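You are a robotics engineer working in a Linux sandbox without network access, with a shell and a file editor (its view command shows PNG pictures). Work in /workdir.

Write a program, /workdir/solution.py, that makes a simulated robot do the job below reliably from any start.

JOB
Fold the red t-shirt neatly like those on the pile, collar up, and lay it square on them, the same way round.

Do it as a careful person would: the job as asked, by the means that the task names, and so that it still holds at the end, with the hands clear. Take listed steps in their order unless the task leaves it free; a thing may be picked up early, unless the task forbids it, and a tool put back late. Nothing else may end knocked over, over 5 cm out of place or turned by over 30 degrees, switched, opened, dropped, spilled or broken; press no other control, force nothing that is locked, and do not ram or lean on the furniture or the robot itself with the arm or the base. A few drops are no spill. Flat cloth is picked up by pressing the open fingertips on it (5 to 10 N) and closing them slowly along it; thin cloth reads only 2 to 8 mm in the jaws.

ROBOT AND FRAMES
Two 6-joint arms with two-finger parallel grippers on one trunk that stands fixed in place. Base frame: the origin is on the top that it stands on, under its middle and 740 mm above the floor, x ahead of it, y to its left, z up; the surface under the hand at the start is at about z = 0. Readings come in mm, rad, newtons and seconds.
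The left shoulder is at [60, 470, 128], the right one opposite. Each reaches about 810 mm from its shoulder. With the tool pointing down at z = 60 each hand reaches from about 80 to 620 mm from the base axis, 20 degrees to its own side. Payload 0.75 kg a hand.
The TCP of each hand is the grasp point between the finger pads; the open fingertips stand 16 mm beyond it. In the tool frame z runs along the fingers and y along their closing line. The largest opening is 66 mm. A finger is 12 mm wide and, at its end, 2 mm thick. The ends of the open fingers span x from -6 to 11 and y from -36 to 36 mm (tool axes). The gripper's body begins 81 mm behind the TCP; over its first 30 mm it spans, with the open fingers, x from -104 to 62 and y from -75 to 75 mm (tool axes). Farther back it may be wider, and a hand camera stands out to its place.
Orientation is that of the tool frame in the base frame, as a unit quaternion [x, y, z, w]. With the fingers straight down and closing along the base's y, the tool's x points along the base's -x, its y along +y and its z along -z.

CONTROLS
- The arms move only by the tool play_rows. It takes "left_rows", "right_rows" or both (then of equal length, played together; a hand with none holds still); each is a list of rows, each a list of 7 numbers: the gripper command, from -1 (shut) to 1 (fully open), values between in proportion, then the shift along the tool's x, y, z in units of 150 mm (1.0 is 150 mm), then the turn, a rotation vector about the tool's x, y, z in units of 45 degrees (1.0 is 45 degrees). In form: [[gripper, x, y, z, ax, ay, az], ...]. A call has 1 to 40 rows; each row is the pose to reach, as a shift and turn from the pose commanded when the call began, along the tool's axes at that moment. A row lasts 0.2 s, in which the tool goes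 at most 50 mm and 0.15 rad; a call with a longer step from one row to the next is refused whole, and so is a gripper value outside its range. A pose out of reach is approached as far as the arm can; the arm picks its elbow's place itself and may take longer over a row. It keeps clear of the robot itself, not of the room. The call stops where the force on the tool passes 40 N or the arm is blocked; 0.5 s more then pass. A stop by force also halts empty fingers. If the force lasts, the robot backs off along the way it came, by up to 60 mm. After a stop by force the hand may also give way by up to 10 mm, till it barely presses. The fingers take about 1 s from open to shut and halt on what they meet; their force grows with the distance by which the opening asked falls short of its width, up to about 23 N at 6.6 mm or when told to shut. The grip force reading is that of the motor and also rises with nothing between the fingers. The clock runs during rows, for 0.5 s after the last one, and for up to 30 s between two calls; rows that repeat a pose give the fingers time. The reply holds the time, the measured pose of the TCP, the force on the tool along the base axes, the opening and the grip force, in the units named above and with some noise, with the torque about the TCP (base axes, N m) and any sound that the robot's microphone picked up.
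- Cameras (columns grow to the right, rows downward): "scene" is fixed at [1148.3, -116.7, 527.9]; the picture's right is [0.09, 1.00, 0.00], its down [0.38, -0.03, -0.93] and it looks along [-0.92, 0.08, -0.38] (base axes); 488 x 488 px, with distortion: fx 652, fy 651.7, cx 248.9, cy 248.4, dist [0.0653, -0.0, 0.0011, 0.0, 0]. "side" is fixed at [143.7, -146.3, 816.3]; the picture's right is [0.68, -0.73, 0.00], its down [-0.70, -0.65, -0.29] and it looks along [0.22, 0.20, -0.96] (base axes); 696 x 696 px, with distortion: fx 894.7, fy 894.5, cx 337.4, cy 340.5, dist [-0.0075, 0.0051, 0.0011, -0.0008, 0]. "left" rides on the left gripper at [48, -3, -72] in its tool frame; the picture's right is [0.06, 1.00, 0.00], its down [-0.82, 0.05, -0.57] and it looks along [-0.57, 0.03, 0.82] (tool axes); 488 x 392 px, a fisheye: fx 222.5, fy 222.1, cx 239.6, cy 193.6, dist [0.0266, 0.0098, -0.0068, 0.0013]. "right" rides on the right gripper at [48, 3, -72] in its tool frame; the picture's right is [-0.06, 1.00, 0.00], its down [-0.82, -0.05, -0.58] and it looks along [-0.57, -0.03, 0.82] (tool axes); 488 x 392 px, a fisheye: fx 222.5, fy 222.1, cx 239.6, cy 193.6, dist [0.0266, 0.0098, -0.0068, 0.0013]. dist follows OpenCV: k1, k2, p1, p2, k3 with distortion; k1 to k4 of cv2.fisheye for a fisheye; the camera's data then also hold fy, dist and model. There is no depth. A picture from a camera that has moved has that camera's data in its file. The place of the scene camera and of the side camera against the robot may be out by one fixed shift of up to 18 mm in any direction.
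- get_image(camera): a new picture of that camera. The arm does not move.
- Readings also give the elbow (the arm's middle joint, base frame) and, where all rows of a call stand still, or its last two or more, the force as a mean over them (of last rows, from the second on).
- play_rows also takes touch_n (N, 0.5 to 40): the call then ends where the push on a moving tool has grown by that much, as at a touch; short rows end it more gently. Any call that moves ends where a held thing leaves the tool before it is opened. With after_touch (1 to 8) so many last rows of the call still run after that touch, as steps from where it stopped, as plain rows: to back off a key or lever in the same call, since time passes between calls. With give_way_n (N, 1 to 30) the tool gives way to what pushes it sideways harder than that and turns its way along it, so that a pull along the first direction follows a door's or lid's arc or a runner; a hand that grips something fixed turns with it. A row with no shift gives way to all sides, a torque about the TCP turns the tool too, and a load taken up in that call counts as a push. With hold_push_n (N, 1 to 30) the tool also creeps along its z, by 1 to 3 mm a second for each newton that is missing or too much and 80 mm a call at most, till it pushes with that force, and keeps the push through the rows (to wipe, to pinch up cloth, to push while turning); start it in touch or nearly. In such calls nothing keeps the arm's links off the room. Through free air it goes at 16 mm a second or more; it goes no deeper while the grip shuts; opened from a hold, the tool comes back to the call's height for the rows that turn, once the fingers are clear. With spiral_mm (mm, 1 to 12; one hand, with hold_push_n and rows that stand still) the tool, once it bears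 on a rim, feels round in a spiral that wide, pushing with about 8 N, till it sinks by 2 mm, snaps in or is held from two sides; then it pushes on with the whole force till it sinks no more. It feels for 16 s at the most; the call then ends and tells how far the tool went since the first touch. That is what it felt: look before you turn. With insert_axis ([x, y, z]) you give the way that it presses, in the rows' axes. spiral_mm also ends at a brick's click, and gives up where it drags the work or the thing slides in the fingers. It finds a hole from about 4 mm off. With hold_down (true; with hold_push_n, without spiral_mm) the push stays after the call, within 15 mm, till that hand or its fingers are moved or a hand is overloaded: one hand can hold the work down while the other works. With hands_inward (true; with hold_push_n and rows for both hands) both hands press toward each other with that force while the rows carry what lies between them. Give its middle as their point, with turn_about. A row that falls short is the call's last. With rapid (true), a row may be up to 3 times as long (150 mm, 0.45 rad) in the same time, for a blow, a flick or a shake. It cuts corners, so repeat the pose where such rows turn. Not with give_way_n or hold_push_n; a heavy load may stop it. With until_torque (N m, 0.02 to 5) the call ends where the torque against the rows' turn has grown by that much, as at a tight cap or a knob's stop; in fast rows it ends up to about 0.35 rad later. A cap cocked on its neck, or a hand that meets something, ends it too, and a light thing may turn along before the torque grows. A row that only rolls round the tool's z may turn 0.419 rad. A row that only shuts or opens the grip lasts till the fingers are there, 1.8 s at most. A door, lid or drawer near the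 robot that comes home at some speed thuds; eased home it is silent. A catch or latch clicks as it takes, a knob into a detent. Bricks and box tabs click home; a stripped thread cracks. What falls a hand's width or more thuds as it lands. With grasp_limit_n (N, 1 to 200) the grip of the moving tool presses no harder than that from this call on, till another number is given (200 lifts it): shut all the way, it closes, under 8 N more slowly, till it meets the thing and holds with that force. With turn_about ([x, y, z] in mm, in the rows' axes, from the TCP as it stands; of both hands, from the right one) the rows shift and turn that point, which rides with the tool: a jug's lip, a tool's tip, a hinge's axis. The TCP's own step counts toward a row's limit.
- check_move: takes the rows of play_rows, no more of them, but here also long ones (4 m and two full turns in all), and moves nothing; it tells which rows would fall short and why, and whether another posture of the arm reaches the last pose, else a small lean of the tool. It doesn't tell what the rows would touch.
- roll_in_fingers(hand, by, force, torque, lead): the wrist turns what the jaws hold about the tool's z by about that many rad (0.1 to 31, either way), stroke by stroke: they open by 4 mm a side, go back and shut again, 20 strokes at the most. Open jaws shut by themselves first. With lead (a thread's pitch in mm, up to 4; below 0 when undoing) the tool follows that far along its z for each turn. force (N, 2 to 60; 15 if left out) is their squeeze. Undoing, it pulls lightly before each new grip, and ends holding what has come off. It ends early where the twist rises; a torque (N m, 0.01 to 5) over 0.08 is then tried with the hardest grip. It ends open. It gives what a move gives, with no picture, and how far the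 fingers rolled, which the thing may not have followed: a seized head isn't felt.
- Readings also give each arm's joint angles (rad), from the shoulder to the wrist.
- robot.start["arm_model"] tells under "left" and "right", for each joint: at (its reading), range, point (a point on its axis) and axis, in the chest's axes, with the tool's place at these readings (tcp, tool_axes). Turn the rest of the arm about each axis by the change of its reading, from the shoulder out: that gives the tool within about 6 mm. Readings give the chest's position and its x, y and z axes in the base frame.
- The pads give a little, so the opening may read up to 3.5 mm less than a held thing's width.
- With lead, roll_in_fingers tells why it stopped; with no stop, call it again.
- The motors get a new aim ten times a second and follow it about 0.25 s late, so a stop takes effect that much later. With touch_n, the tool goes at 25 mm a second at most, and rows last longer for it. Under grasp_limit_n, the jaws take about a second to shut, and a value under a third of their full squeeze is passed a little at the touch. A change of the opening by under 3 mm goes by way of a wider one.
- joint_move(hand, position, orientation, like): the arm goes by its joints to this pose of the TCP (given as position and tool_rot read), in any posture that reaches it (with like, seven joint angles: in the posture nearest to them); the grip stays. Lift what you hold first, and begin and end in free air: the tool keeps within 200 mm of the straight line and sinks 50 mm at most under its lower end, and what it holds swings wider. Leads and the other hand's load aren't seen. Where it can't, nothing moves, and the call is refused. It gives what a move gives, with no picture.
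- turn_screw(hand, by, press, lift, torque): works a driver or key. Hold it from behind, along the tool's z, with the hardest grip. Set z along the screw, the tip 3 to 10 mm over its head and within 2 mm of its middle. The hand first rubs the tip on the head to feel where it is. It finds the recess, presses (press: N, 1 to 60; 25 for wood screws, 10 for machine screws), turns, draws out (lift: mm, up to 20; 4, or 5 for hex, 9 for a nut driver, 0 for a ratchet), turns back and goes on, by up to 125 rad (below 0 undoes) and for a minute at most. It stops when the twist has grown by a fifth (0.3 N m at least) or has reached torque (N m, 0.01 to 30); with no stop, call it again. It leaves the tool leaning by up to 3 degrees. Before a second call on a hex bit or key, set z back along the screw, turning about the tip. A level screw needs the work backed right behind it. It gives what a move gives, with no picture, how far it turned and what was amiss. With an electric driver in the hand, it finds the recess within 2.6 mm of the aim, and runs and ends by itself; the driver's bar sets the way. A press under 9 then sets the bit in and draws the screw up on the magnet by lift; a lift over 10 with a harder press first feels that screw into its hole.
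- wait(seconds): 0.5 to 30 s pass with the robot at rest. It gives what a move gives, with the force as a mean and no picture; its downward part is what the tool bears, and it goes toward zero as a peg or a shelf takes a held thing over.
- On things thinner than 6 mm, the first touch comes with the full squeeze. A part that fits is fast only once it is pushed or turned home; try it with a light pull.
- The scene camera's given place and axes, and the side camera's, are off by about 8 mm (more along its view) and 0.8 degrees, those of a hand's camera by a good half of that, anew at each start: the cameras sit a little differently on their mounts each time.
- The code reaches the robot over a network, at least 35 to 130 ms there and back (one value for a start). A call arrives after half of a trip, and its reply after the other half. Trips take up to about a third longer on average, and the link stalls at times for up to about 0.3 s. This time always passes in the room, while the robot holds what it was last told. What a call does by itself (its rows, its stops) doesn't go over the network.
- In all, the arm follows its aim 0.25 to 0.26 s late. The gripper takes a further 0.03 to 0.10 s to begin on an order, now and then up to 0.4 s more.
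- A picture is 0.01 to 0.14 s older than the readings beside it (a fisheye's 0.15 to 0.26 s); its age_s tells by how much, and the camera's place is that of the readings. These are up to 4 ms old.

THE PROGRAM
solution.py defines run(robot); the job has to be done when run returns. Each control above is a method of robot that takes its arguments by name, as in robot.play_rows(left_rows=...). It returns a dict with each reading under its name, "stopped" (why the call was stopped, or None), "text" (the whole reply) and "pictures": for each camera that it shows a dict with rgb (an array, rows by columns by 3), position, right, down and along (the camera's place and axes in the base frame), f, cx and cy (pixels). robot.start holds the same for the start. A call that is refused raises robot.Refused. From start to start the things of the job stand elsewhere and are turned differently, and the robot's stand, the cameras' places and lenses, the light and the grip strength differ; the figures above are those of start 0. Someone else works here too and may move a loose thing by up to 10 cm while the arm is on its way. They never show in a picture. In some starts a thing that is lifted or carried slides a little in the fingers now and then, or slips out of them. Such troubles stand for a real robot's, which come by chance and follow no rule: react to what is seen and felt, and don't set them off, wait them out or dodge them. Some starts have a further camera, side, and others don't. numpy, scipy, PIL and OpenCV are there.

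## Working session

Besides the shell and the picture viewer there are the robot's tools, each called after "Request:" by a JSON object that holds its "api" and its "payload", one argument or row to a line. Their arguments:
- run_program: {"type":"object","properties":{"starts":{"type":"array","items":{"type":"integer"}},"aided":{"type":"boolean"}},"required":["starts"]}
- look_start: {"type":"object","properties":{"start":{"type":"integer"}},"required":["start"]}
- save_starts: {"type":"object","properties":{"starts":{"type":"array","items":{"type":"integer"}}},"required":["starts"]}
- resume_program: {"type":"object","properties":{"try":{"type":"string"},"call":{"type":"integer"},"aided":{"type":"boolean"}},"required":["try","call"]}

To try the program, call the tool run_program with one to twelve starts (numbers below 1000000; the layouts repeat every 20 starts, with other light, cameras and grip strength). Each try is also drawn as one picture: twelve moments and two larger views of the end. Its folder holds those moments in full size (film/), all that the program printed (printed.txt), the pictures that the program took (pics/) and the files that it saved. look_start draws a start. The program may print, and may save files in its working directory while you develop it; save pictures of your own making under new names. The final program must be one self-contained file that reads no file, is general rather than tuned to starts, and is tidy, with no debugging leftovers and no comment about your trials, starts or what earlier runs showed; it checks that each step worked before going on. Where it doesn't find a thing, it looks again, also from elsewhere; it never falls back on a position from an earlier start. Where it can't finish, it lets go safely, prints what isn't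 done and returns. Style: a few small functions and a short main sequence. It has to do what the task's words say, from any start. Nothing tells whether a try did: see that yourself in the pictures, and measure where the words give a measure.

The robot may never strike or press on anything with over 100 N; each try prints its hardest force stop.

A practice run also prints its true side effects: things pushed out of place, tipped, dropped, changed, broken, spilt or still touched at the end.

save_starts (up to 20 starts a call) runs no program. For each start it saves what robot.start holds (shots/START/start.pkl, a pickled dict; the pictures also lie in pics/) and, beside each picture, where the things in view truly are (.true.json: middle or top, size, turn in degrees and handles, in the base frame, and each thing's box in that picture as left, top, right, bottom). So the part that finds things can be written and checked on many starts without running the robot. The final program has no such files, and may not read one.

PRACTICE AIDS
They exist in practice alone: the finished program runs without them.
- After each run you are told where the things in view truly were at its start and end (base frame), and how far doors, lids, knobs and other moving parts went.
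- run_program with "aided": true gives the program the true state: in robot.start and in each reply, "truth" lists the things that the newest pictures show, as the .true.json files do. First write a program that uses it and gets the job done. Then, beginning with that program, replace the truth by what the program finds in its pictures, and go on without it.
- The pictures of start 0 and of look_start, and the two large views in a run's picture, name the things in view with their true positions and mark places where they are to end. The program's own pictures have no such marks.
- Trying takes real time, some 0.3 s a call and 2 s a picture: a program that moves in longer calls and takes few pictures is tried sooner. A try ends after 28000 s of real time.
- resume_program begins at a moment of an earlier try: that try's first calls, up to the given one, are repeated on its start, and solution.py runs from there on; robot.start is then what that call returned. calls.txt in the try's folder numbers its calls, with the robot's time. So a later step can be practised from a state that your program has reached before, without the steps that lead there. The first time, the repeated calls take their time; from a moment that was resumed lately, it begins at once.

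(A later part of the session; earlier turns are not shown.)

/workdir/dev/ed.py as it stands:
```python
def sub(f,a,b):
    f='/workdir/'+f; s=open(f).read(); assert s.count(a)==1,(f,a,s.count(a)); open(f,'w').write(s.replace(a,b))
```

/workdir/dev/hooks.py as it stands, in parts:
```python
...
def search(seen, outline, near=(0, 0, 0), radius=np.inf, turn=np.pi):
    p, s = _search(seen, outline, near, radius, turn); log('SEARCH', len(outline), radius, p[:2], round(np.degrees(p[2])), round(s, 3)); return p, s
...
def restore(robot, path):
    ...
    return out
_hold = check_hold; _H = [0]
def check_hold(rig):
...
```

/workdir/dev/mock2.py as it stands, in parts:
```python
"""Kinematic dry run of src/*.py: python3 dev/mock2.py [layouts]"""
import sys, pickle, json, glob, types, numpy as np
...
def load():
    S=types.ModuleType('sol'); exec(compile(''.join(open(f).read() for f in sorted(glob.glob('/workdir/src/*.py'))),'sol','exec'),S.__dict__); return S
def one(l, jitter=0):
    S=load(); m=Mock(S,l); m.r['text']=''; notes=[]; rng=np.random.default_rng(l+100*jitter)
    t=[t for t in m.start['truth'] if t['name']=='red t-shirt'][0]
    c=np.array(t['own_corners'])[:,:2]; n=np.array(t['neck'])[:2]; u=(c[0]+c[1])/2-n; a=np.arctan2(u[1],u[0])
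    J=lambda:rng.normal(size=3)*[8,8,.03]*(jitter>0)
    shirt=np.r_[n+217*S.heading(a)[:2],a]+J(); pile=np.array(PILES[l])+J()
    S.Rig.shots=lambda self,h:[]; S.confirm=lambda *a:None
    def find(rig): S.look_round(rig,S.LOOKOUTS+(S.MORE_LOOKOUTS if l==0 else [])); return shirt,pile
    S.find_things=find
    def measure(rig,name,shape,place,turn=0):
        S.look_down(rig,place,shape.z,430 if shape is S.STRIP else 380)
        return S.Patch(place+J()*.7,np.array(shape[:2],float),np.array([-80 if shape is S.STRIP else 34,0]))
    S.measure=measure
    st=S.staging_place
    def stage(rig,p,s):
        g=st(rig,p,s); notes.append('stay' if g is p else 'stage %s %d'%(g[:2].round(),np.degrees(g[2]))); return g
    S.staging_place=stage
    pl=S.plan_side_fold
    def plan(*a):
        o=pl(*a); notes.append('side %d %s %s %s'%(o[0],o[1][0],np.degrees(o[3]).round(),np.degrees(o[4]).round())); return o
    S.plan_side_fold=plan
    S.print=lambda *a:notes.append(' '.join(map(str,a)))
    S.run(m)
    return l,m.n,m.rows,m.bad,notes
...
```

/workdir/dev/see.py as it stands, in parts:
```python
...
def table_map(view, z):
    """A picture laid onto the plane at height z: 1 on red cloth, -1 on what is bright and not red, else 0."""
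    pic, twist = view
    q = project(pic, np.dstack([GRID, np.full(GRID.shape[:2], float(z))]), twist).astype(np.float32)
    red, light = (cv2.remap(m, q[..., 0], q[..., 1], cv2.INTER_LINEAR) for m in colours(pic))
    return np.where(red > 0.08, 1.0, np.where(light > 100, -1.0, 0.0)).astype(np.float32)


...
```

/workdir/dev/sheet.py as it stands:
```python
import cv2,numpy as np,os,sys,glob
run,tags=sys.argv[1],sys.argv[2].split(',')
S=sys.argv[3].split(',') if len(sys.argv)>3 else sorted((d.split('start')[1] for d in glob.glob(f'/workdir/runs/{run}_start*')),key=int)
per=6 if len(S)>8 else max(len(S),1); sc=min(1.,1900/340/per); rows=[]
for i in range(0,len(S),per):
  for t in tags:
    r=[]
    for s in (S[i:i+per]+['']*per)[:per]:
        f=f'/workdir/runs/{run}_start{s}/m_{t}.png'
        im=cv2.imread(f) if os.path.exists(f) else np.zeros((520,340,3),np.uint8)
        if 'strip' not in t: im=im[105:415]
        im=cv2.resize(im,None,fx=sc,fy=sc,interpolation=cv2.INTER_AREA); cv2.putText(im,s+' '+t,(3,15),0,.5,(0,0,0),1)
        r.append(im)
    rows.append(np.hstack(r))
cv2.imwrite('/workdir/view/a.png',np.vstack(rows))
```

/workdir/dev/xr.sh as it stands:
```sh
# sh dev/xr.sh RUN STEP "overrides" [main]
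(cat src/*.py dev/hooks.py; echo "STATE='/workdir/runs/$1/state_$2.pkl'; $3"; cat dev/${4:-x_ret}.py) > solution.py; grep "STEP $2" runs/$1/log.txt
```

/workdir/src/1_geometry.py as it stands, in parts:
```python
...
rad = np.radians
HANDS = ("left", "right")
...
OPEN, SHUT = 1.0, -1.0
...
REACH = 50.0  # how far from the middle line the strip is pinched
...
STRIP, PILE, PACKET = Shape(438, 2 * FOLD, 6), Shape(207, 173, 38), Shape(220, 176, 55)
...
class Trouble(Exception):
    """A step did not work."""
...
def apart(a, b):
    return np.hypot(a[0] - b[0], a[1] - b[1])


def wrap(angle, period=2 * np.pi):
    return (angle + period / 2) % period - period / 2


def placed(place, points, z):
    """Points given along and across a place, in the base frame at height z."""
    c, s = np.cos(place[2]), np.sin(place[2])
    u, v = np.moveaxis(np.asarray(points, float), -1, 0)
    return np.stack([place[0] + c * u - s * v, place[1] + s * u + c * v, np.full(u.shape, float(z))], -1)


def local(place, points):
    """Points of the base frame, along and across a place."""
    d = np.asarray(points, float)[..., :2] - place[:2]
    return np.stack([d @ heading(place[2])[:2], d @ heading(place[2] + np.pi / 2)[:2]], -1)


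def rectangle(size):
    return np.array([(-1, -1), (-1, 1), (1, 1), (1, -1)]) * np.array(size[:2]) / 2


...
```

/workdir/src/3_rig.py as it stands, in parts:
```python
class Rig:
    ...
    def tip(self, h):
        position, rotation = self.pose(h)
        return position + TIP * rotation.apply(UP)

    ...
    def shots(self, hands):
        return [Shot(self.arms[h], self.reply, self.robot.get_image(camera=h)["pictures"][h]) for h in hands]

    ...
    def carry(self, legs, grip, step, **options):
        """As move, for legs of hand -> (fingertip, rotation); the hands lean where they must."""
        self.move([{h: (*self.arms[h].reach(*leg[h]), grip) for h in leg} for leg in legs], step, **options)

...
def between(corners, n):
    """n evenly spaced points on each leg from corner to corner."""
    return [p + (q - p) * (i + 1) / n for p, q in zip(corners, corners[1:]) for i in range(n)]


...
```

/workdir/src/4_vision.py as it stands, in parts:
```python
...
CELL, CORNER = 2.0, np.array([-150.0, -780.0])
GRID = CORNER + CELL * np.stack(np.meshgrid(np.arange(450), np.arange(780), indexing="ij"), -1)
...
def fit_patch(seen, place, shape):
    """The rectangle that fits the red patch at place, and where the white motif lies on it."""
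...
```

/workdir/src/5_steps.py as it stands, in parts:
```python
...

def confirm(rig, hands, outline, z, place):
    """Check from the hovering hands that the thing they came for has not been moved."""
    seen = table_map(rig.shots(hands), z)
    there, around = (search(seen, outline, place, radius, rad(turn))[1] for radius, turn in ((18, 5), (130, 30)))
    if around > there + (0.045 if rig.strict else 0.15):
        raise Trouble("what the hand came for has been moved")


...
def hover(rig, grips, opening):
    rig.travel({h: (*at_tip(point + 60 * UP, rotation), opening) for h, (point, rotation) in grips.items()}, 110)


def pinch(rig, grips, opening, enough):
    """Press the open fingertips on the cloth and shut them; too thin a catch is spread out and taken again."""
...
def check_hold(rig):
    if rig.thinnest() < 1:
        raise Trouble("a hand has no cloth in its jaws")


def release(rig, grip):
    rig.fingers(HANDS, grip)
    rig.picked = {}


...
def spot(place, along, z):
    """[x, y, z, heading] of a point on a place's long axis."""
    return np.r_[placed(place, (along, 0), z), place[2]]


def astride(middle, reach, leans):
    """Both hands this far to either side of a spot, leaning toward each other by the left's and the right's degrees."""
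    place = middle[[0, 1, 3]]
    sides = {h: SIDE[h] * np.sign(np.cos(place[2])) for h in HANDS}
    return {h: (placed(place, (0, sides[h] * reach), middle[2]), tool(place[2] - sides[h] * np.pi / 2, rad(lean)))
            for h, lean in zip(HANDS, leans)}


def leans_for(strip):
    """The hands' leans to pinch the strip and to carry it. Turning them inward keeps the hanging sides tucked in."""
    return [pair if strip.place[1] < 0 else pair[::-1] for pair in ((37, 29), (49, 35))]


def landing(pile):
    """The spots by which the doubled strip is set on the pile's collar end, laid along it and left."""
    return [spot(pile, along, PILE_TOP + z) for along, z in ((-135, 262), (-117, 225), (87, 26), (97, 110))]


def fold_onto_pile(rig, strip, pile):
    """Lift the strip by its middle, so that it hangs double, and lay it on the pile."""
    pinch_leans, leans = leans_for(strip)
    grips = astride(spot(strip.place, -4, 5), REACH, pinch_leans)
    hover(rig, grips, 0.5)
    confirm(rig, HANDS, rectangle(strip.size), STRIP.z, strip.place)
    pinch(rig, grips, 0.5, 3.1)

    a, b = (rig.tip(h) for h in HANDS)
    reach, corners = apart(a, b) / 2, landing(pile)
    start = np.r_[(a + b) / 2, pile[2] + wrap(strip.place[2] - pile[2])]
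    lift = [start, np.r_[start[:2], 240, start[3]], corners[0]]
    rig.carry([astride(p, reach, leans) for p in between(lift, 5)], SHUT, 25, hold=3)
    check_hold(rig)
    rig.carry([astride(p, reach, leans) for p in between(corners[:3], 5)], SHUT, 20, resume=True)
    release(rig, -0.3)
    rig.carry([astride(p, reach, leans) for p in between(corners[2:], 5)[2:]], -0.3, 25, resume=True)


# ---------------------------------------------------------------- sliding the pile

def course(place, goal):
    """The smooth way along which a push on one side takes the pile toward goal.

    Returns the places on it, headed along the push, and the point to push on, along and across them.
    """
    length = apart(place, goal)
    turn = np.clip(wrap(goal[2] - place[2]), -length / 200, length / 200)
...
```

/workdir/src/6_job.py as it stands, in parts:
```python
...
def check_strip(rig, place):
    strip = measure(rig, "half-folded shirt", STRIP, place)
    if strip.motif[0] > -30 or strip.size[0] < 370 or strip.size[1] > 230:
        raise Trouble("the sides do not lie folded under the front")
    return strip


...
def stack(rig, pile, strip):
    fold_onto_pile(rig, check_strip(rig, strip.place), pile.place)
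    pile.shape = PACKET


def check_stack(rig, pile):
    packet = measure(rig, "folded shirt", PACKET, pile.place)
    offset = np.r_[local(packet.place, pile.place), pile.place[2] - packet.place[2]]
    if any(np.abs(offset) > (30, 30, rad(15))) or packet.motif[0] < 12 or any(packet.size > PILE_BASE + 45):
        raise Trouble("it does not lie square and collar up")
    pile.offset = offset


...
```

Request:
{"api": "run_program", "payload": {
  "starts": [100,101,102,103,104,105,106,107,108,109,110,111],
  "aided": true
}}

```text
start 100: the program ran to its end; ended at 133 s after 76 calls; force stops 0; side effects: none; picture: runs/037_start100/film.png
truly, at the start (base frame, mm): red t-shirt middle [323.0, -59.0, 2.0], its own corners (two of the hem, then the upper outer ends) [[548.0, -233.0, 2.0], [560.0, 99.0, 2.0], [217.0, 198.0, 3.0], [199.0, -307.0, 3.0]], the middle of its top edge [120.0, -51.0, 2.0], 100% lying open; folded red t-shirt middle [391.0, 313.0, 31.0], turned 102.0 degrees; folded red t-shirt middle [389.0, 315.0, 10.0], turned 99.0 degrees
truly, at the end (base frame, mm): red t-shirt middle [401.0, 324.0, 57.0], its own corners (two of the hem, then the upper outer ends) [[315.0, 309.0, 45.0], [318.0, 344.0, 52.0], [364.0, 259.0, 69.0], [328.0, 325.0, 60.0]], the middle of its top edge [294.0, 305.0, 43.0], 27% lying open; folded red t-shirt middle [396.0, 320.0, 31.0], turned 100.0 degrees; folded red t-shirt middle [395.0, 317.0, 10.0], turned 99.0 degrees

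start 101: the program ran to its end; ended at 144 s after 76 calls; force stops 0; side effects: none; picture: runs/037_start101/film.png
truly, at the start (base frame, mm): red t-shirt middle [271.0, 11.0, 2.0], its own corners (two of the hem, then the upper outer ends) [[497.0, -162.0, 2.0], [507.0, 171.0, 2.0], [164.0, 267.0, 3.0], [149.0, -238.0, 3.0]], the middle of its top edge [68.0, 17.0, 2.0], 100% lying open; folded red t-shirt middle [340.0, 459.0, 31.0], turned 119.0 degrees; folded red t-shirt middle [338.0, 470.0, 10.0], turned 116.0 degrees
truly, at the end (base frame, mm): red t-shirt middle [354.0, 465.0, 61.0], its own corners (two of the hem, then the upper outer ends) [[288.0, 407.0, 48.0], [260.0, 458.0, 48.0], [328.0, 418.0, 55.0], [294.0, 484.0, 73.0]], the middle of its top edge [256.0, 424.0, 43.0], 25% lying open; folded red t-shirt middle [345.0, 463.0, 31.0], turned 116.0 degrees; folded red t-shirt middle [346.0, 470.0, 10.0], turned 116.0 degrees

start 102: the program ran to its end; ended at 95 s after 48 calls; force stops 0; side effects: none; picture: runs/037_start102/film.png
truly, at the start (base frame, mm): red t-shirt middle [244.0, 203.0, 2.0], its own corners (two of the hem, then the upper outer ends) [[-11.0, 331.0, 2.0], [42.0, 2.0, 2.0], [397.0, -28.0, 3.0], [317.0, 470.0, 3.0]], the middle of its top edge [444.0, 235.0, 2.0], 100% lying open; folded red t-shirt middle [242.0, -248.0, 31.0], turned -66.0 degrees; folded red t-shirt middle [244.0, -258.0, 10.0], turned -69.0 degrees
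truly, at the end (base frame, mm): red t-shirt middle [232.0, -257.0, 58.0], its own corners (two of the hem, then the upper outer ends) [[313.0, -188.0, 46.0], [332.0, -259.0, 54.0], [290.0, -221.0, 64.0], [284.0, -269.0, 58.0]], the middle of its top edge [325.0, -213.0, 45.0], 25% lying open; folded red t-shirt middle [242.0, -248.0, 31.0], turned -66.0 degrees; folded red t-shirt middle [244.0, -258.0, 10.0], turned -69.0 degrees

start 103: the program ran to its end; ended at 134 s after 76 calls; force stops 0; side effects: none; picture: runs/037_start103/film.png
truly, at the start (base frame, mm): red t-shirt middle [269.0, 44.0, 2.0], its own corners (two of the hem, then the upper outer ends) [[480.0, -148.0, 2.0], [518.0, 183.0, 2.0], [184.0, 308.0, 3.0], [126.0, -194.0, 3.0]], the middle of its top edge [67.0, 67.0, 2.0], 100% lying open; folded red t-shirt middle [333.0, 392.0, 31.0], turned 80.0 degrees; folded red t-shirt middle [337.0, 405.0, 10.0], turned 78.0 degrees
truly, at the end (base frame, mm): red t-shirt middle [345.0, 398.0, 58.0], its own corners (two of the hem, then the upper outer ends) [[265.0, 404.0, 49.0], [281.0, 416.0, 50.0], [307.0, 395.0, 59.0], [301.0, 459.0, 73.0]], the middle of its top edge [238.0, 411.0, 43.0], 26% lying open; folded red t-shirt middle [338.0, 398.0, 31.0], turned 78.0 degrees; folded red t-shirt middle [339.0, 405.0, 10.0], turned 78.0 degrees

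start 104: the program ran to its end; ended at 146 s after 76 calls; force stops 0; side effects: none; picture: runs/037_start104/film.png
truly, at the start (base frame, mm): red t-shirt middle [267.0, 97.0, 2.0], its own corners (two of the hem, then the upper outer ends) [[486.0, -86.0, 2.0], [510.0, 246.0, 2.0], [170.0, 356.0, 3.0], [135.0, -147.0, 3.0]], the middle of its top edge [64.0, 111.0, 2.0], 100% lying open; folded red t-shirt middle [418.0, 482.0, 31.0], turned 92.0 degrees; folded red t-shirt middle [419.0, 490.0, 10.0], turned 90.0 degrees
truly, at the end (base frame, mm): red t-shirt middle [427.0, 494.0, 58.0], its own corners (two of the hem, then the upper outer ends) [[357.0, 477.0, 48.0], [355.0, 522.0, 51.0], [367.0, 485.0, 46.0], [356.0, 524.0, 63.0]], the middle of its top edge [319.0, 492.0, 43.0], 27% lying open; folded red t-shirt middle [423.0, 491.0, 31.0], turned 91.0 degrees; folded red t-shirt middle [422.0, 493.0, 10.0], turned 91.0 degrees

start 105: the program ran to its end; ended at 144 s after 76 calls; force stops 0; side effects: none; picture: runs/037_start105/film.png
truly, at the start (base frame, mm): red t-shirt middle [262.0, 25.0, 2.0], its own corners (two of the hem, then the upper outer ends) [[512.0, -113.0, 2.0], [472.0, 218.0, 2.0], [118.0, 262.0, 3.0], [178.0, -239.0, 3.0]], the middle of its top edge [60.0, 1.0, 2.0], 100% lying open; folded red t-shirt middle [308.0, 460.0, 31.0], turned 61.0 degrees; folded red t-shirt middle [315.0, 462.0, 10.0], turned 59.0 degrees
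truly, at the end (base frame, mm): red t-shirt middle [324.0, 462.0, 60.0], its own corners (two of the hem, then the upper outer ends) [[234.0, 496.0, 48.0], [275.0, 537.0, 47.0], [275.0, 473.0, 53.0], [311.0, 520.0, 71.0]], the middle of its top edge [236.0, 516.0, 43.0], 25% lying open; folded red t-shirt middle [316.0, 466.0, 31.0], turned 59.0 degrees; folded red t-shirt middle [319.0, 463.0, 10.0], turned 59.0 degrees

start 106: the program ran to its end; ended at 142 s after 76 calls; force stops 0; side effects: none; picture: runs/037_start106/film.png
truly, at the start (base frame, mm): red t-shirt middle [285.0, 27.0, 2.0], its own corners (two of the hem, then the upper outer ends) [[512.0, -145.0, 2.0], [521.0, 188.0, 2.0], [177.0, 282.0, 3.0], [164.0, -222.0, 3.0]], the middle of its top edge [82.0, 33.0, 2.0], 100% lying open; folded red t-shirt middle [319.0, 549.0, 31.0], turned 71.0 degrees
truly, at the end (base frame, mm): red t-shirt middle [339.0, 554.0, 59.0], its own corners (two of the hem, then the upper outer ends) [[245.0, 550.0, 43.0], [310.0, 655.0, 52.0], [286.0, 546.0, 56.0], [306.0, 627.0, 73.0]], the middle of its top edge [243.0, 614.0, 43.0], 27% lying open; folded red t-shirt middle [331.0, 555.0, 31.0], turned 68.0 degrees; folded red t-shirt middle [332.0, 555.0, 10.0], turned 68.0 degrees

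start 107: the program ran to its end; ended at 146 s after 76 calls; force stops 0; side effects: none; picture: runs/037_start107/film.png
truly, at the start (base frame, mm): red t-shirt middle [304.0, 62.0, 2.0], its own corners (two of the hem, then the upper outer ends) [[542.0, -94.0, 2.0], [528.0, 238.0, 2.0], [178.0, 309.0, 3.0], [200.0, -195.0, 3.0]], the middle of its top edge [101.0, 53.0, 2.0], 100% lying open; folded red t-shirt middle [346.0, 432.0, 31.0], turned 83.0 degrees; folded red t-shirt middle [348.0, 447.0, 10.0], turned 80.0 degrees
truly, at the end (base frame, mm): red t-shirt middle [361.0, 450.0, 60.0], its own corners (two of the hem, then the upper outer ends) [[315.0, 462.0, 47.0], [293.0, 488.0, 48.0], [324.0, 439.0, 60.0], [304.0, 514.0, 70.0]], the middle of its top edge [249.0, 465.0, 43.0], 25% lying open; folded red t-shirt middle [350.0, 442.0, 31.0], turned 81.0 degrees; folded red t-shirt middle [351.0, 451.0, 10.0], turned 81.0 degrees

start 108: the program ran to its end; ended at 135 s after 72 calls; force stops 0; side effects: none; picture: runs/037_start108/film.png
truly, at the start (base frame, mm): red t-shirt middle [266.0, -91.0, 2.0], its own corners (two of the hem, then the upper outer ends) [[538.0, -178.0, 2.0], [435.0, 139.0, 2.0], [79.0, 114.0, 3.0], [235.0, -366.0, 3.0]], the middle of its top edge [73.0, -154.0, 2.0], 100% lying open; folded red t-shirt middle [268.0, 295.0, 31.0], turned 94.0 degrees; folded red t-shirt middle [266.0, 301.0, 10.0], turned 92.0 degrees
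truly, at the end (base frame, mm): red t-shirt middle [275.0, 306.0, 57.0], its own corners (two of the hem, then the upper outer ends) [[193.0, 296.0, 45.0], [191.0, 319.0, 49.0], [206.0, 279.0, 55.0], [208.0, 350.0, 61.0]], the middle of its top edge [164.0, 306.0, 43.0], 27% lying open; folded red t-shirt middle [271.0, 302.0, 31.0], turned 92.0 degrees; folded red t-shirt middle [269.0, 303.0, 10.0], turned 91.0 degrees

start 109: the program ran to its end; ended at 142 s after 76 calls; force stops 0; side effects: none; picture: runs/037_start109/film.png
truly, at the start (base frame, mm): red t-shirt middle [258.0, -15.0, 2.0], its own corners (two of the hem, then the upper outer ends) [[497.0, -171.0, 2.0], [481.0, 162.0, 2.0], [131.0, 231.0, 3.0], [155.0, -273.0, 3.0]], the middle of its top edge [55.0, -25.0, 2.0], 100% lying open; folded red t-shirt middle [344.0, 394.0, 31.0], turned 70.0 degrees; folded red t-shirt middle [350.0, 398.0, 10.0], turned 68.0 degrees
truly, at the end (base frame, mm): red t-shirt middle [357.0, 397.0, 61.0], its own corners (two of the hem, then the upper outer ends) [[281.0, 372.0, 61.0], [296.0, 402.0, 49.0], [322.0, 416.0, 59.0], [299.0, 466.0, 61.0]], the middle of its top edge [250.0, 455.0, 43.0], 26% lying open; folded red t-shirt middle [348.0, 400.0, 31.0], turned 69.0 degrees; folded red t-shirt middle [350.0, 400.0, 10.0], turned 69.0 degrees

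start 110: the program ran to its end; ended at 149 s after 76 calls; force stops 0; side effects: none; picture: runs/037_start110/film.png
truly, at the start (base frame, mm): red t-shirt middle [266.0, 60.0, 2.0], its own corners (two of the hem, then the upper outer ends) [[503.0, -99.0, 2.0], [492.0, 234.0, 2.0], [143.0, 308.0, 3.0], [160.0, -196.0, 3.0]], the middle of its top edge [63.0, 53.0, 2.0], 100% lying open; folded red t-shirt middle [366.0, 451.0, 31.0], turned 96.0 degrees; folded red t-shirt middle [364.0, 456.0, 10.0], turned 94.0 degrees
truly, at the end (base frame, mm): red t-shirt middle [378.0, 456.0, 59.0], its own corners (two of the hem, then the upper outer ends) [[305.0, 400.0, 43.0], [286.0, 487.0, 49.0], [343.0, 427.0, 51.0], [309.0, 507.0, 73.0]], the middle of its top edge [265.0, 469.0, 43.0], 26% lying open; folded red t-shirt middle [370.0, 459.0, 31.0], turned 94.0 degrees; folded red t-shirt middle [369.0, 457.0, 10.0], turned 94.0 degrees

start 111: the program ran to its end; ended at 135 s after 76 calls; force stops 0; side effects: none; picture: runs/037_start111/film.png
truly, at the start (base frame, mm): red t-shirt middle [262.0, 60.0, 2.0], its own corners (two of the hem, then the upper outer ends) [[491.0, -109.0, 2.0], [495.0, 224.0, 2.0], [150.0, 314.0, 3.0], [144.0, -191.0, 3.0]], the middle of its top edge [59.0, 63.0, 2.0], 100% lying open; folded red t-shirt middle [327.0, 384.0, 31.0], turned 79.0 degrees; folded red t-shirt middle [330.0, 396.0, 10.0], turned 76.0 degrees
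truly, at the end (base frame, mm): red t-shirt middle [338.0, 388.0, 57.0], its own corners (two of the hem, then the upper outer ends) [[251.0, 358.0, 49.0], [282.0, 415.0, 46.0], [295.0, 388.0, 53.0], [289.0, 451.0, 66.0]], the middle of its top edge [228.0, 407.0, 43.0], 27% lying open; folded red t-shirt middle [331.0, 392.0, 31.0], turned 77.0 degrees; folded red t-shirt middle [332.0, 398.0, 10.0], turned 77.0 degrees
```

```bash
cd /workdir; python3 dev/stat.py 037; python3 dev/sheet.py 037 strip0,packet
```

```text
100 strip 433.4 169.1 pinch [(6.6, 5.2)] held [(6.1, 5.0)] meas 210.8 181.3 | mid [6. 3.] top 78.0 wide 200/157 sh -103,97 open 0.27 lower -2. -3. 
101 strip 429.  168.5 pinch [(6.1, 5.2)] held [(5.1, 5.1)] meas 208.5 173.6 
102 strip 431.1 166.9 pinch [(6.8, 6.4)] held [(6.3, 6.3)] meas 208.7 183.4 | mid [13.  4.] top 84.0 wide 176/151 sh -78,98 open 0.25 lower  2. 10. 
103 strip 441.1 167.6 pinch [(6.1, 7.4)] held [(6.1, 7.4)] meas 217.3 175.  | mid [7. 1.] top 84.0 wide 190/155 sh -99,91 open 0.26 lower -0.  7. 
104 strip 439.9 165.1 pinch [(7.5, 6.6)] held [(7.3, 6.8)] meas 218.9 178.1 | mid [4. 3.] top 83.0 wide 192/145 sh -99,93 open 0.27 lower -1.  2. 
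105 strip 432.4 170.7 pinch [(5.3, 7.3)] held [(5.1, 7.3)] meas 217.7 168.6 | mid [9. 1.] top 89.0 wide 151/163 sh -83,68 open 0.25 lower  4. -1. 
106 strip 432.6 173.1 pinch [(5.9, 6.9)] held [(4.8, 6.4)] meas 217.4 184.  | mid [8. 2.] top 85.0 wide 153/160 sh -77,76 open 0.27 lower 1. 0. 
107 strip 441.9 162.9 pinch [(6.7, 6.3)] held [(6.4, 6.0)] meas 225.4 175.2 | mid [10. 10.] top 83.0 wide 168/142 sh -81,87 open 0.25 lower -0.  9. 
108 strip 435.  167.7 pinch [(6.4, 6.0)] held [(6.0, 6.1)] meas 219.3 178.9 | mid [4. 4.] top 78.0 wide 204/159 sh -94,110 open 0.27 lower -2.  1. 
109 strip 436.6 159.1 pinch [(7.8, 7.0)] held [(7.4, 6.8)] meas 229.  164.6 | mid [9. 0.] top 89.0 wide 176/148 sh -91,85 open 0.26 lower 2. 1. 
110 strip 432.2 166.5 pinch [(5.1, 6.7)] held [(4.5, 6.4)] meas 220.8 174.9 | mid [ 8. -4.] top 84.0 wide 147/143 sh -81,66 open 0.26 lower -1. -2. 
111 strip 439.9 169.3 pinch [(6.3, 7.1)] held [(6.4, 6.7)] meas 219.1 178.7 | mid [ 8. -2.] top 80.0 wide 184/165 sh -103,81 open 0.27 lower -0.  6. 
037 mean [  7.82   2.    83.36 176.45 153.45 -89.91  86.55   0.26] max [ 13.    10.    89.   204.   165.   -77.   110.     0.27]
```

View /workdir/view/a.png

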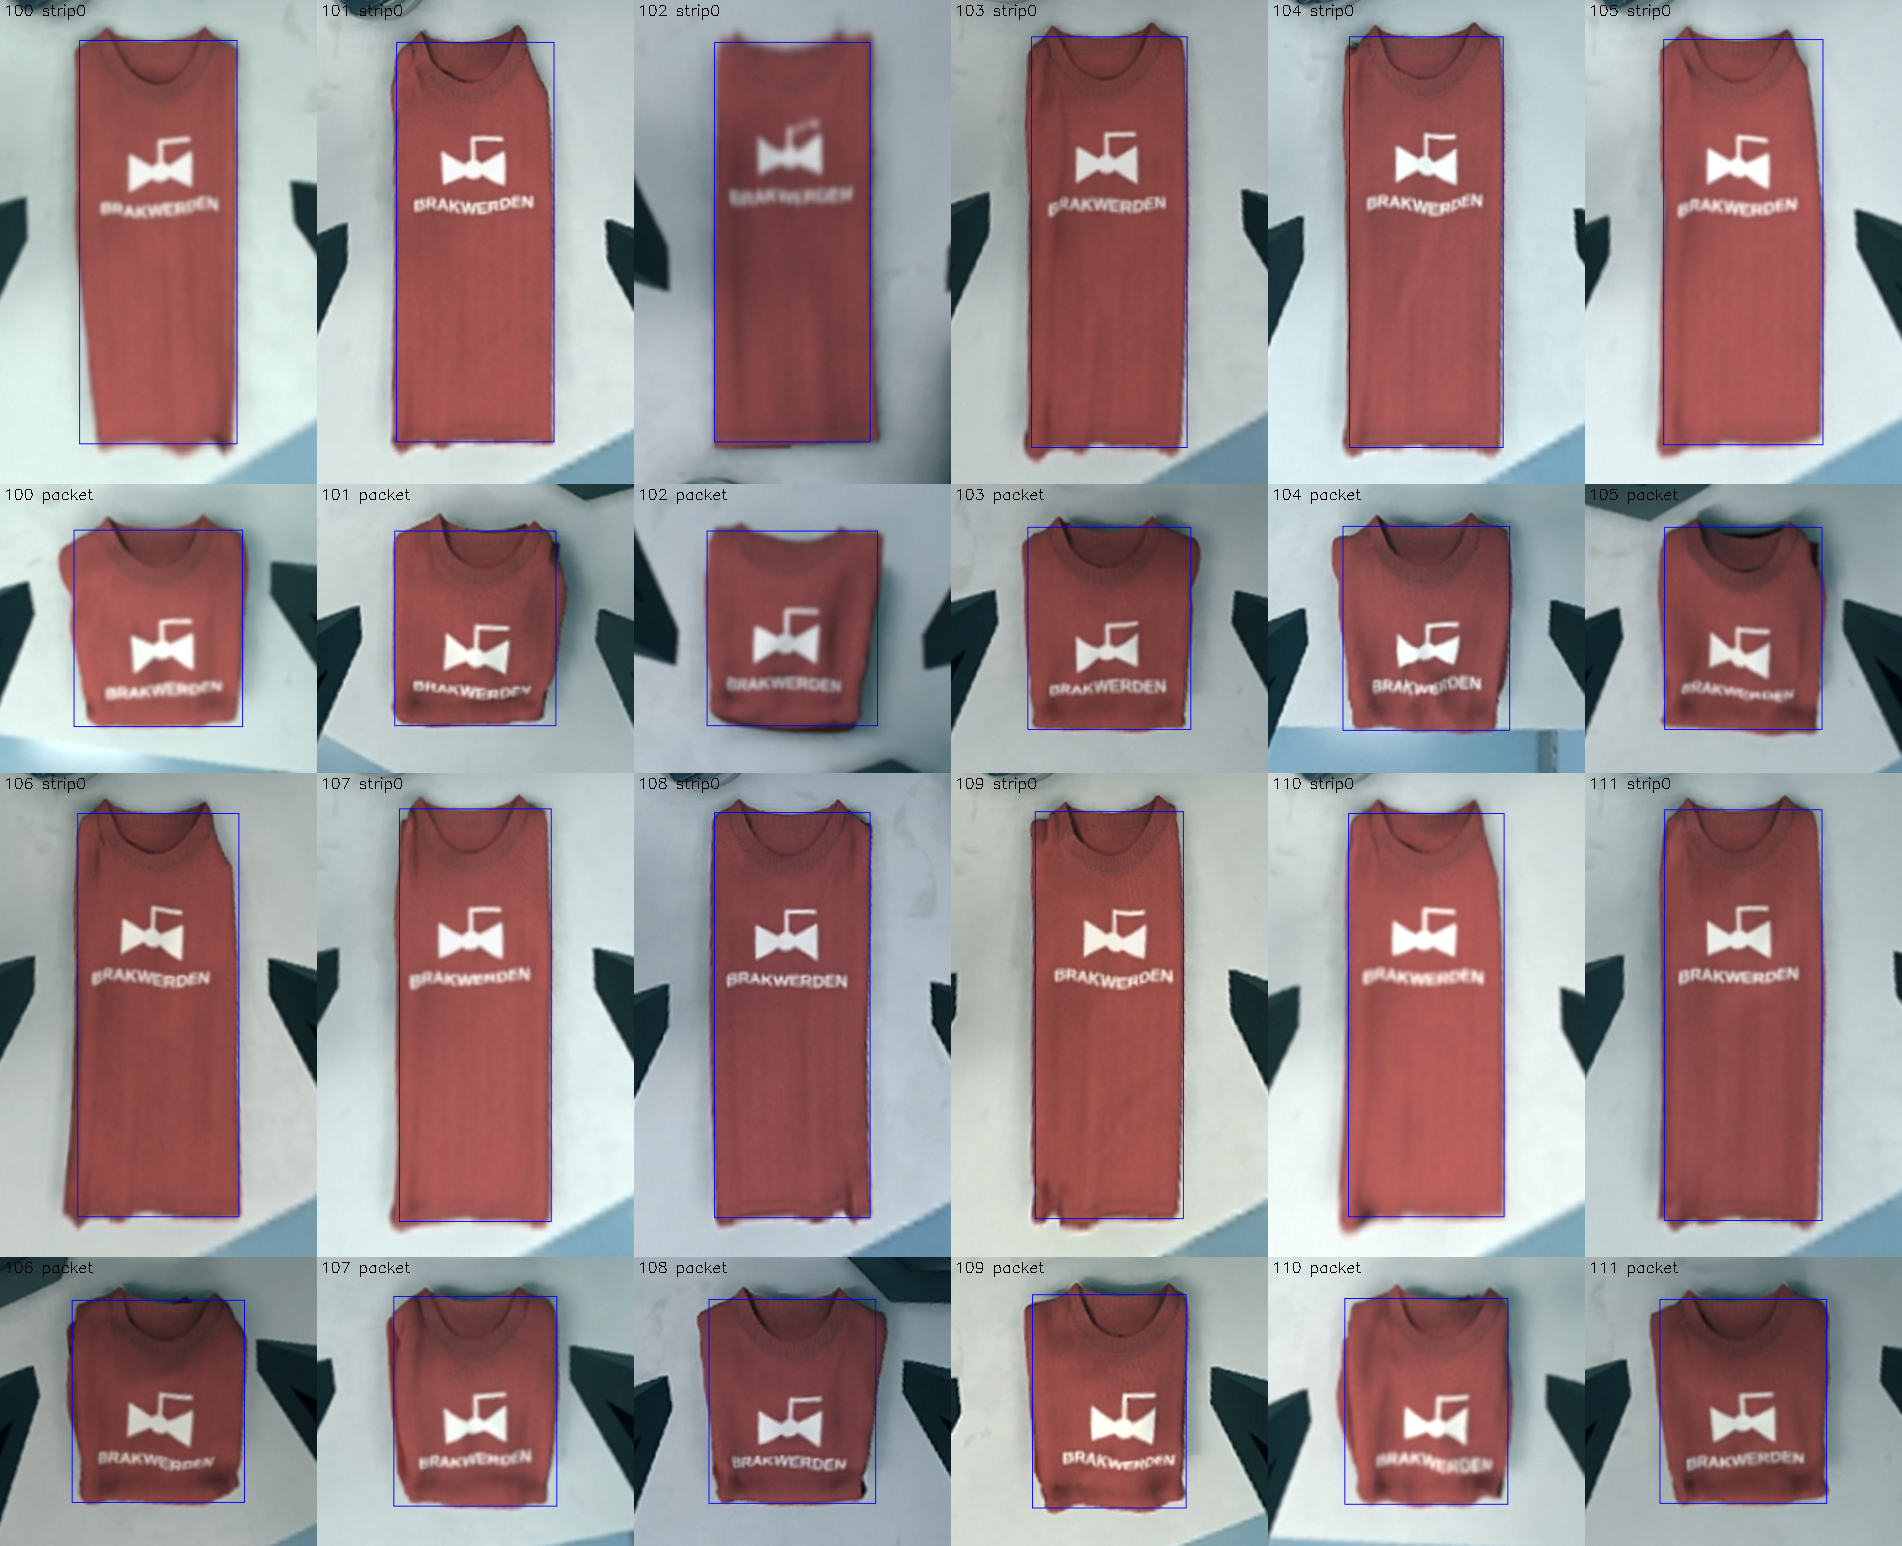

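```bash
cd /workdir && cat src/*.py > bak/v_d.py && cat > dev/t_hang.py <<'E'
import sys,glob,numpy as np,cv2
sys.path.insert(0,'/workdir/dev')
exec(''.join(open(f).read() for f in sorted(glob.glob('/workdir/src/*.py'))))
ims=[]
for d in sorted(glob.glob('/workdir/runs/%s_start*'%sys.argv[1])):
    seen=np.load(d+'/hang.npy').astype(np.float32); p=np.load(d+'/hang_place.npy')
    g=np.stack(np.meshgrid(np.arange(-300,300.,2),np.arange(-300,300.,2),indexing='ij'),-1)
    q=((placed(p,g,0)[...,:2]-CORNER)/CELL)[...,::-1].astype(np.float32).copy()
    m=cv2.remap(seen,q,None,cv2.INTER_NEAREST); im=cv2.cvtColor(np.uint8(127-127*m),cv2.COLOR_GRAY2BGR)
    cv2.rectangle(im,(150-43,150-52),(150+43,150+52),(0,0,255)); ims.append(im)
cv2.imwrite('/workdir/view/a.png',np.vstack([np.hstack(ims[:6]),np.hstack(ims[6:])]))
E
python3 dev/t_hang.py 037
```

```text
(no output)
```

View /workdir/view/a.png

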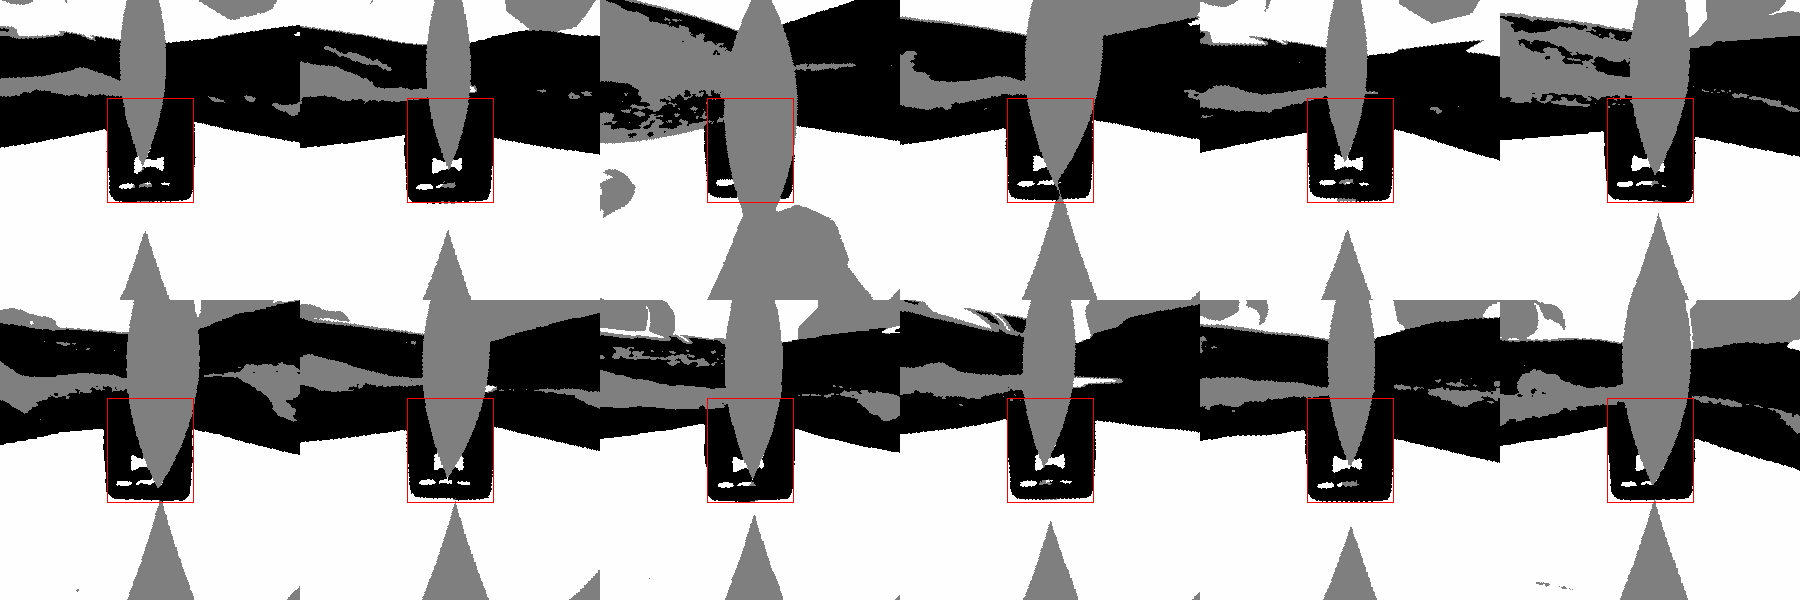

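```bash
cd /workdir && cat > dev/t_hang2.py <<'E'
import sys,glob,numpy as np,cv2
exec(''.join(open(f).read() for f in sorted(glob.glob('/workdir/src/*.py'))))
np.set_printoptions(suppress=True,linewidth=200)
for d in sorted(glob.glob('/workdir/runs/03[67]_start*')):
    seen=np.load(d+'/hang.npy').astype(np.float32); p=np.load(d+'/hang_place.npy'); o=d[-12:]
    for du,dv in ((0,0),(0,60),(60,0),(-50,-50)):
        # the pile's own part of the map is shifted, as if it had been moved; the mask stays
        sh=placed(np.r_[0,0,p[2]],(du,dv),0)[:2]/CELL
        m=seen*(local(p,GRID)[...,0]>-30)
        m=cv2.warpAffine(m.astype(np.float32),np.float32([[1,0,sh[1]],[0,1,sh[0]]]),m.shape[::-1],flags=cv2.INTER_NEAREST)*(local(p,GRID)[...,0]>-30)
        f,s=search(m,rectangle(PILE),p,130,rad(20)); t=search(m,rectangle(PILE),p,18,rad(5))[1]
        g=fit_patch(m,f,PILE).place
        o+=' | %.2f/%.2f %s %s %d'%(s,t,(local(p,f)-(du,dv)).round().astype(int),(local(p,g)-(du,dv)).round().astype(int),np.degrees(g[2]-p[2]))
    print(o)
E
python3 dev/t_hang2.py
```

```text
036_start100 | 0.49/0.49 [3 4] [-2  5] 1 | 0.49/0.20 [1 5] [-2  4] 1 | 0.49/0.19 [-2  5] [-2  4] 1 | 0.35/0.17 [3 5] [-1  3] 1
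036_start101 | 0.48/0.48 [-2 -4] [ 0 -3] 2 | 0.48/0.23 [-4 -4] [ 0 -2] 2 | 0.49/0.19 [-1 -8] [ 1 -2] 2 | 0.35/0.14 [ 1 -9] [ 1 -3] 2
036_start102 | 0.28/0.28 [-6 -1] [-15  -5] 3 | 0.27/0.14 [-4 -2] [-15  -5] 3 | 0.28/0.15 [-7 -2] [-15  -4] 3 | 0.20/0.04 [-5  0] [-14  -4] 3
036_start103 | 0.46/0.46 [-5 -1] [-5  0] 1 | 0.46/0.20 [-5 -1] [-5  0] 1 | 0.46/0.19 [-4 -1] [-4  0] 1 | 0.33/0.14 [-4  1] [-4 -1] 1
036_start104 | 0.45/0.45 [-2 -3] [-6  4] -2 | 0.45/0.20 [-5 -2] [-6  3] -2 | 0.45/0.19 [-1  0] [-6  4] -2 | 0.33/0.16 [-2 -2] [-5  6] -2
036_start105 | 0.47/0.47 [-5 -3] [-1  3] -1 | 0.47/0.19 [-4 -3] [0 3] -1 | 0.47/0.19 [-4 -4] [-1  2] -1 | 0.34/0.14 [1 1] [0 4] -2
036_start106 | 0.42/0.42 [-1 -9] [-3 -3] -1 | 0.42/0.22 [-7 -3] [-4 -2] -1 | 0.42/0.16 [-2 -4] [-3 -2] -1 | 0.31/0.11 [ -1 -11] [-3 -2] -1
036_start107 | 0.45/0.45 [-5  3] [-6  4] 0 | 0.46/0.19 [-6 -2] [-6  3] 0 | 0.46/0.19 [-2 -1] [-6  4] 0 | 0.33/0.15 [-5  4] [-6  6] -1
036_start108 | 0.46/0.46 [-1 -4] [-2  0] 2 | 0.46/0.20 [-3 -4] [-2  0] 2 | 0.46/0.19 [-1 -8] [-2  0] 2 | 0.33/0.14 [-4 -3] [-3  0] 2
036_start109 | 0.46/0.46 [-8  4] [-6  5] 1 | 0.46/0.20 [-6  0] [-7  5] 1 | 0.46/0.21 [-6  3] [-6  5] 1 | 0.33/0.16 [-4 -3] [-7  5] 1
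036_start110 | 0.49/0.49 [ 1 -4] [-1  1] 0 | 0.49/0.21 [ 1 -3] [-1  1] 0 | 0.49/0.21 [-4 -5] [-2  1] 0 | 0.34/0.16 [-1 -1] [0 1] 0
036_start111 | 0.39/0.39 [-7 -1] [-4  4] 1 | 0.39/0.15 [-3  0] [-4  5] 1 | 0.39/0.15 [-1  1] [-4  4] 1 | 0.31/0.13 [-5  0] [-4  3] 1
037_start100 | 0.49/0.49 [1 3] [-1  3] 1 | 0.49/0.22 [ 0 -1] [-2  3] 1 | 0.49/0.20 [3 0] [-2  4] 1 | 0.35/0.16 [1 4] [-1  4] 1
037_start101 | 0.49/0.49 [ 2 -5] [ 0 -1] 1 | 0.49/0.21 [-1 -5] [-1 -1] 1 | 0.49/0.18 [ 2 -2] [ 1 -1] 1 | 0.36/0.15 [ 5 -5] [ 1 -3] 2
037_start102 | 0.28/0.28 [-1 -4] [-16  -6] 3 | 0.28/0.14 [-13  -5] [-17  -6] 3 | 0.28/0.15 [-7 -2] [-16  -5] 3 | 0.20/0.04 [-8 -7] [-15  -5] 3
037_start103 | 0.42/0.42 [-7 -1] [-6  0] 1 | 0.42/0.17 [-5 -4] [-6  0] 1 | 0.42/0.19 [-5 -2] [-5  1] 1 | 0.30/0.13 [-4 -8] [-6  0] 1
037_start104 | 0.48/0.48 [ 0 -3] [-6  4] -2 | 0.48/0.20 [-3 -1] [-6  4] -2 | 0.48/0.22 [1 0] [-6  4] -2 | 0.33/0.16 [-2  4] [-5  7] -3
037_start105 | 0.47/0.47 [ 1 -1] [-2  2] -2 | 0.47/0.21 [-3 -2] [-3  2] -1 | 0.47/0.18 [ 2 -3] [-2  2] -2 | 0.34/0.15 [ 1 -4] [-2  4] -2
037_start106 | 0.43/0.43 [ 0 -9] [-4 -2] -1 | 0.43/0.20 [ 0 -8] [-3 -1] -1 | 0.43/0.17 [ 0 -9] [-4 -2] -1 | 0.32/0.11 [  0 -11] [-4 -1] -1
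037_start107 | 0.44/0.44 [-8 -1] [-7  3] -1 | 0.44/0.16 [-4  1] [-7  3] -1 | 0.44/0.20 [-6  2] [-7  4] -1 | 0.32/0.14 [-9  6] [-7  6] -2
037_start108 | 0.47/0.47 [-3 -6] [-2  0] 1 | 0.47/0.20 [ 2 -6] [-2  0] 1 | 0.47/0.21 [-3 -4] [-2  0] 1 | 0.34/0.14 [ 1 -5] [-3  0] 1
037_start109 | 0.48/0.48 [-6  3] [-6  5] 1 | 0.48/0.20 [-3 -1] [-6  5] 1 | 0.48/0.21 [-3  1] [-6  4] 1 | 0.34/0.16 [-5  2] [-7  4] 1
037_start110 | 0.47/0.47 [-3 -7] [-1  1] 0 | 0.48/0.23 [-3 -6] [-1  0] 0 | 0.47/0.20 [-1 -7] [-2  1] 0 | 0.34/0.15 [-4 -5] [-2  2] 0
037_start111 | 0.43/0.43 [-7 -2] [-4  5] 0 | 0.42/0.17 [-2 -1] [-4  5] 0 | 0.43/0.18 [-6 -1] [-4  4] 0 | 0.32/0.14 [-5 -1] [-4  3] 0
```

```bash
cd /workdir && python3 - <<'E'
import sys; sys.path.insert(0,'/workdir/dev')
from ed import sub
S='src/5_steps.py'
sub(S,'''def confirm(rig, hands, outline, z, place):
    """Check from the hovering hands that the thing they came for has not been moved."""
    seen = table_map(rig.shots(hands), z)
    there, around = (search(seen, outline, place, radius, rad(turn))[1] for radius, turn in ((18, 5), (130, 30)))
    if around > there + (0.045 if rig.strict else 0.15):
        raise Trouble("what the hand came for has been moved")
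''','''def moved_to(seen, outline, place, margin):
    """The place nearby where the outline matches the map better, by this margin, than at its own; else None."""
    found, score = search(seen, outline, place, 130, rad(30))
    return found if score > search(seen, outline, place, 18, rad(5))[1] + margin else None


def confirm(rig, hands, outline, z, place):
    """Check from the hovering hands that the thing they came for has not been moved."""
    if moved_to(table_map(rig.shots(hands), z), outline, place, 0.045 if rig.strict else 0.15) is not None:
        raise Trouble("what the hand came for has been moved")
''')
s=open('/workdir/'+S).read()
a=s.index('def fold_onto_pile'); b=s.index('# ---------------------------------------------------------------- sliding')
s=s[:a]+'''def fold_onto_pile(rig, strip, pile):
    """Lift the strip by its middle, so that it hangs double, and lay it on the pile; returns the pile's place."""
    pinch_leans, leans = leans_for(strip)
    grips = astride(spot(strip.place, -4, 5), REACH, pinch_leans)
    hover(rig, grips, 0.5)
    confirm(rig, HANDS, rectangle(strip.size), STRIP.z, strip.place)
    pinch(rig, grips, 0.5, 3.1)
    a, b = (rig.tip(h) for h in HANDS)

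    def hands_at(spots):
        return [astride(p, apart(a, b) / 2, leans) for p in spots]

    start = np.r_[(a + b) / 2, pile[2] + wrap(strip.place[2] - pile[2])]
    rig.carry(hands_at(between([start, np.r_[start[:2], 240, start[3]], landing(pile)[0]], 5)), SHUT, 25, hold=3)
    past_shirt = table_map(rig.shots(HANDS), PILE.z) * (local(pile, GRID)[..., 0] > -30)
    moved = moved_to(past_shirt, rectangle(PILE), pile, 0.06)
    if moved is not None:
        pile = fit_patch(past_shirt, moved, PILE).place
        rig.carry(hands_at(landing(pile)[:1]), SHUT, 15, hold=6, resume=True)
    check_hold(rig)
    rig.carry(hands_at(between(landing(pile)[:3], 5)), SHUT, 20, resume=True)
    release(rig, -0.3)
    rig.carry(hands_at(between(landing(pile)[2:], 5)[2:]), -0.3, 25, resume=True)
    return pile


'''+s[b:]
open('/workdir/'+S,'w').write(s)
sub('src/6_job.py','    fold_onto_pile(rig, check_strip(rig, strip.place), pile.place)\n','    pile.place = fold_onto_pile(rig, check_strip(rig, strip.place), pile.place)\n')
h=open('/workdir/dev/hooks.py').read(); open('/workdir/dev/hooks.py','w').write(h[:h.index('_hold = check_hold')])
sub('dev/mock2.py',"S.confirm=lambda *a:None","S.confirm=lambda *a:None; S.table_map=lambda *a:0; S.moved_to=lambda *a:None")
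E
cat > dev/x_moved.py <<'E'

def run(robot):
    rig, pile, strip = restore(robot, STATE)
    true = pile.place; pile.place = true + OFF
    stack(rig, pile, strip); print('believed', true + OFF, 'used', pile.place, 'true', true)
    check_stack(rig, pile)
E
python3 dev/mock2.py 0 2 5; sh dev/xr.sh 037_start103 stack "OFF=np.array([30,-55,0.1])" x_moved
```

```text
layout 0 calls 53 rows 451 side 1 left [ 0. 10.] [ 0. 40.] stage [397. 173.] -7 stay
layout 2 calls 27 rows 285 side 1 left [ 0. 10.] [  0. -10.] stay
layout 5 calls 50 rows 470 side -1 left [0. 0.] [ 0. 15.] stage [260. 266.] 0 stay
     look_down 504 18 {'l bend': (17, -2)}
STEP stack 44
```

Request:
{"api": "resume_program", "payload": {
  "try": "037_start103",
  "call": 44,
  "aided": true
}}

```text
start 103: the program ran to its end; ended at 115 s after 17 calls; force stops 0; side effects: lw pile was pushed out of place; picture: runs/038_start103/film.png
truly, at the start (base frame, mm): red t-shirt middle [269.0, 44.0, 2.0], its own corners (two of the hem, then the upper outer ends) [[480.0, -148.0, 2.0], [518.0, 183.0, 2.0], [184.0, 308.0, 3.0], [126.0, -194.0, 3.0]], the middle of its top edge [67.0, 67.0, 2.0], 100% lying open; folded red t-shirt middle [333.0, 392.0, 31.0], turned 80.0 degrees; folded red t-shirt middle [337.0, 405.0, 10.0], turned 78.0 degrees
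truly, at the end (base frame, mm): red t-shirt middle [286.0, 216.0, 59.0], its own corners (two of the hem, then the upper outer ends) [[211.0, 220.0, 53.0], [215.0, 240.0, 54.0], [230.0, 203.0, 62.0], [248.0, 279.0, 74.0]], the middle of its top edge [181.0, 239.0, 43.0], 26% lying open; folded red t-shirt middle [282.0, 218.0, 31.0], turned 73.0 degrees; folded red t-shirt middle [286.0, 225.0, 10.0], turned 72.0 degrees
believed [309.39753742 162.11512369  -0.17317299] used [276.03278662 218.25881787  -0.27593246] true [279.39753742 217.11512369  -0.27317299]
```

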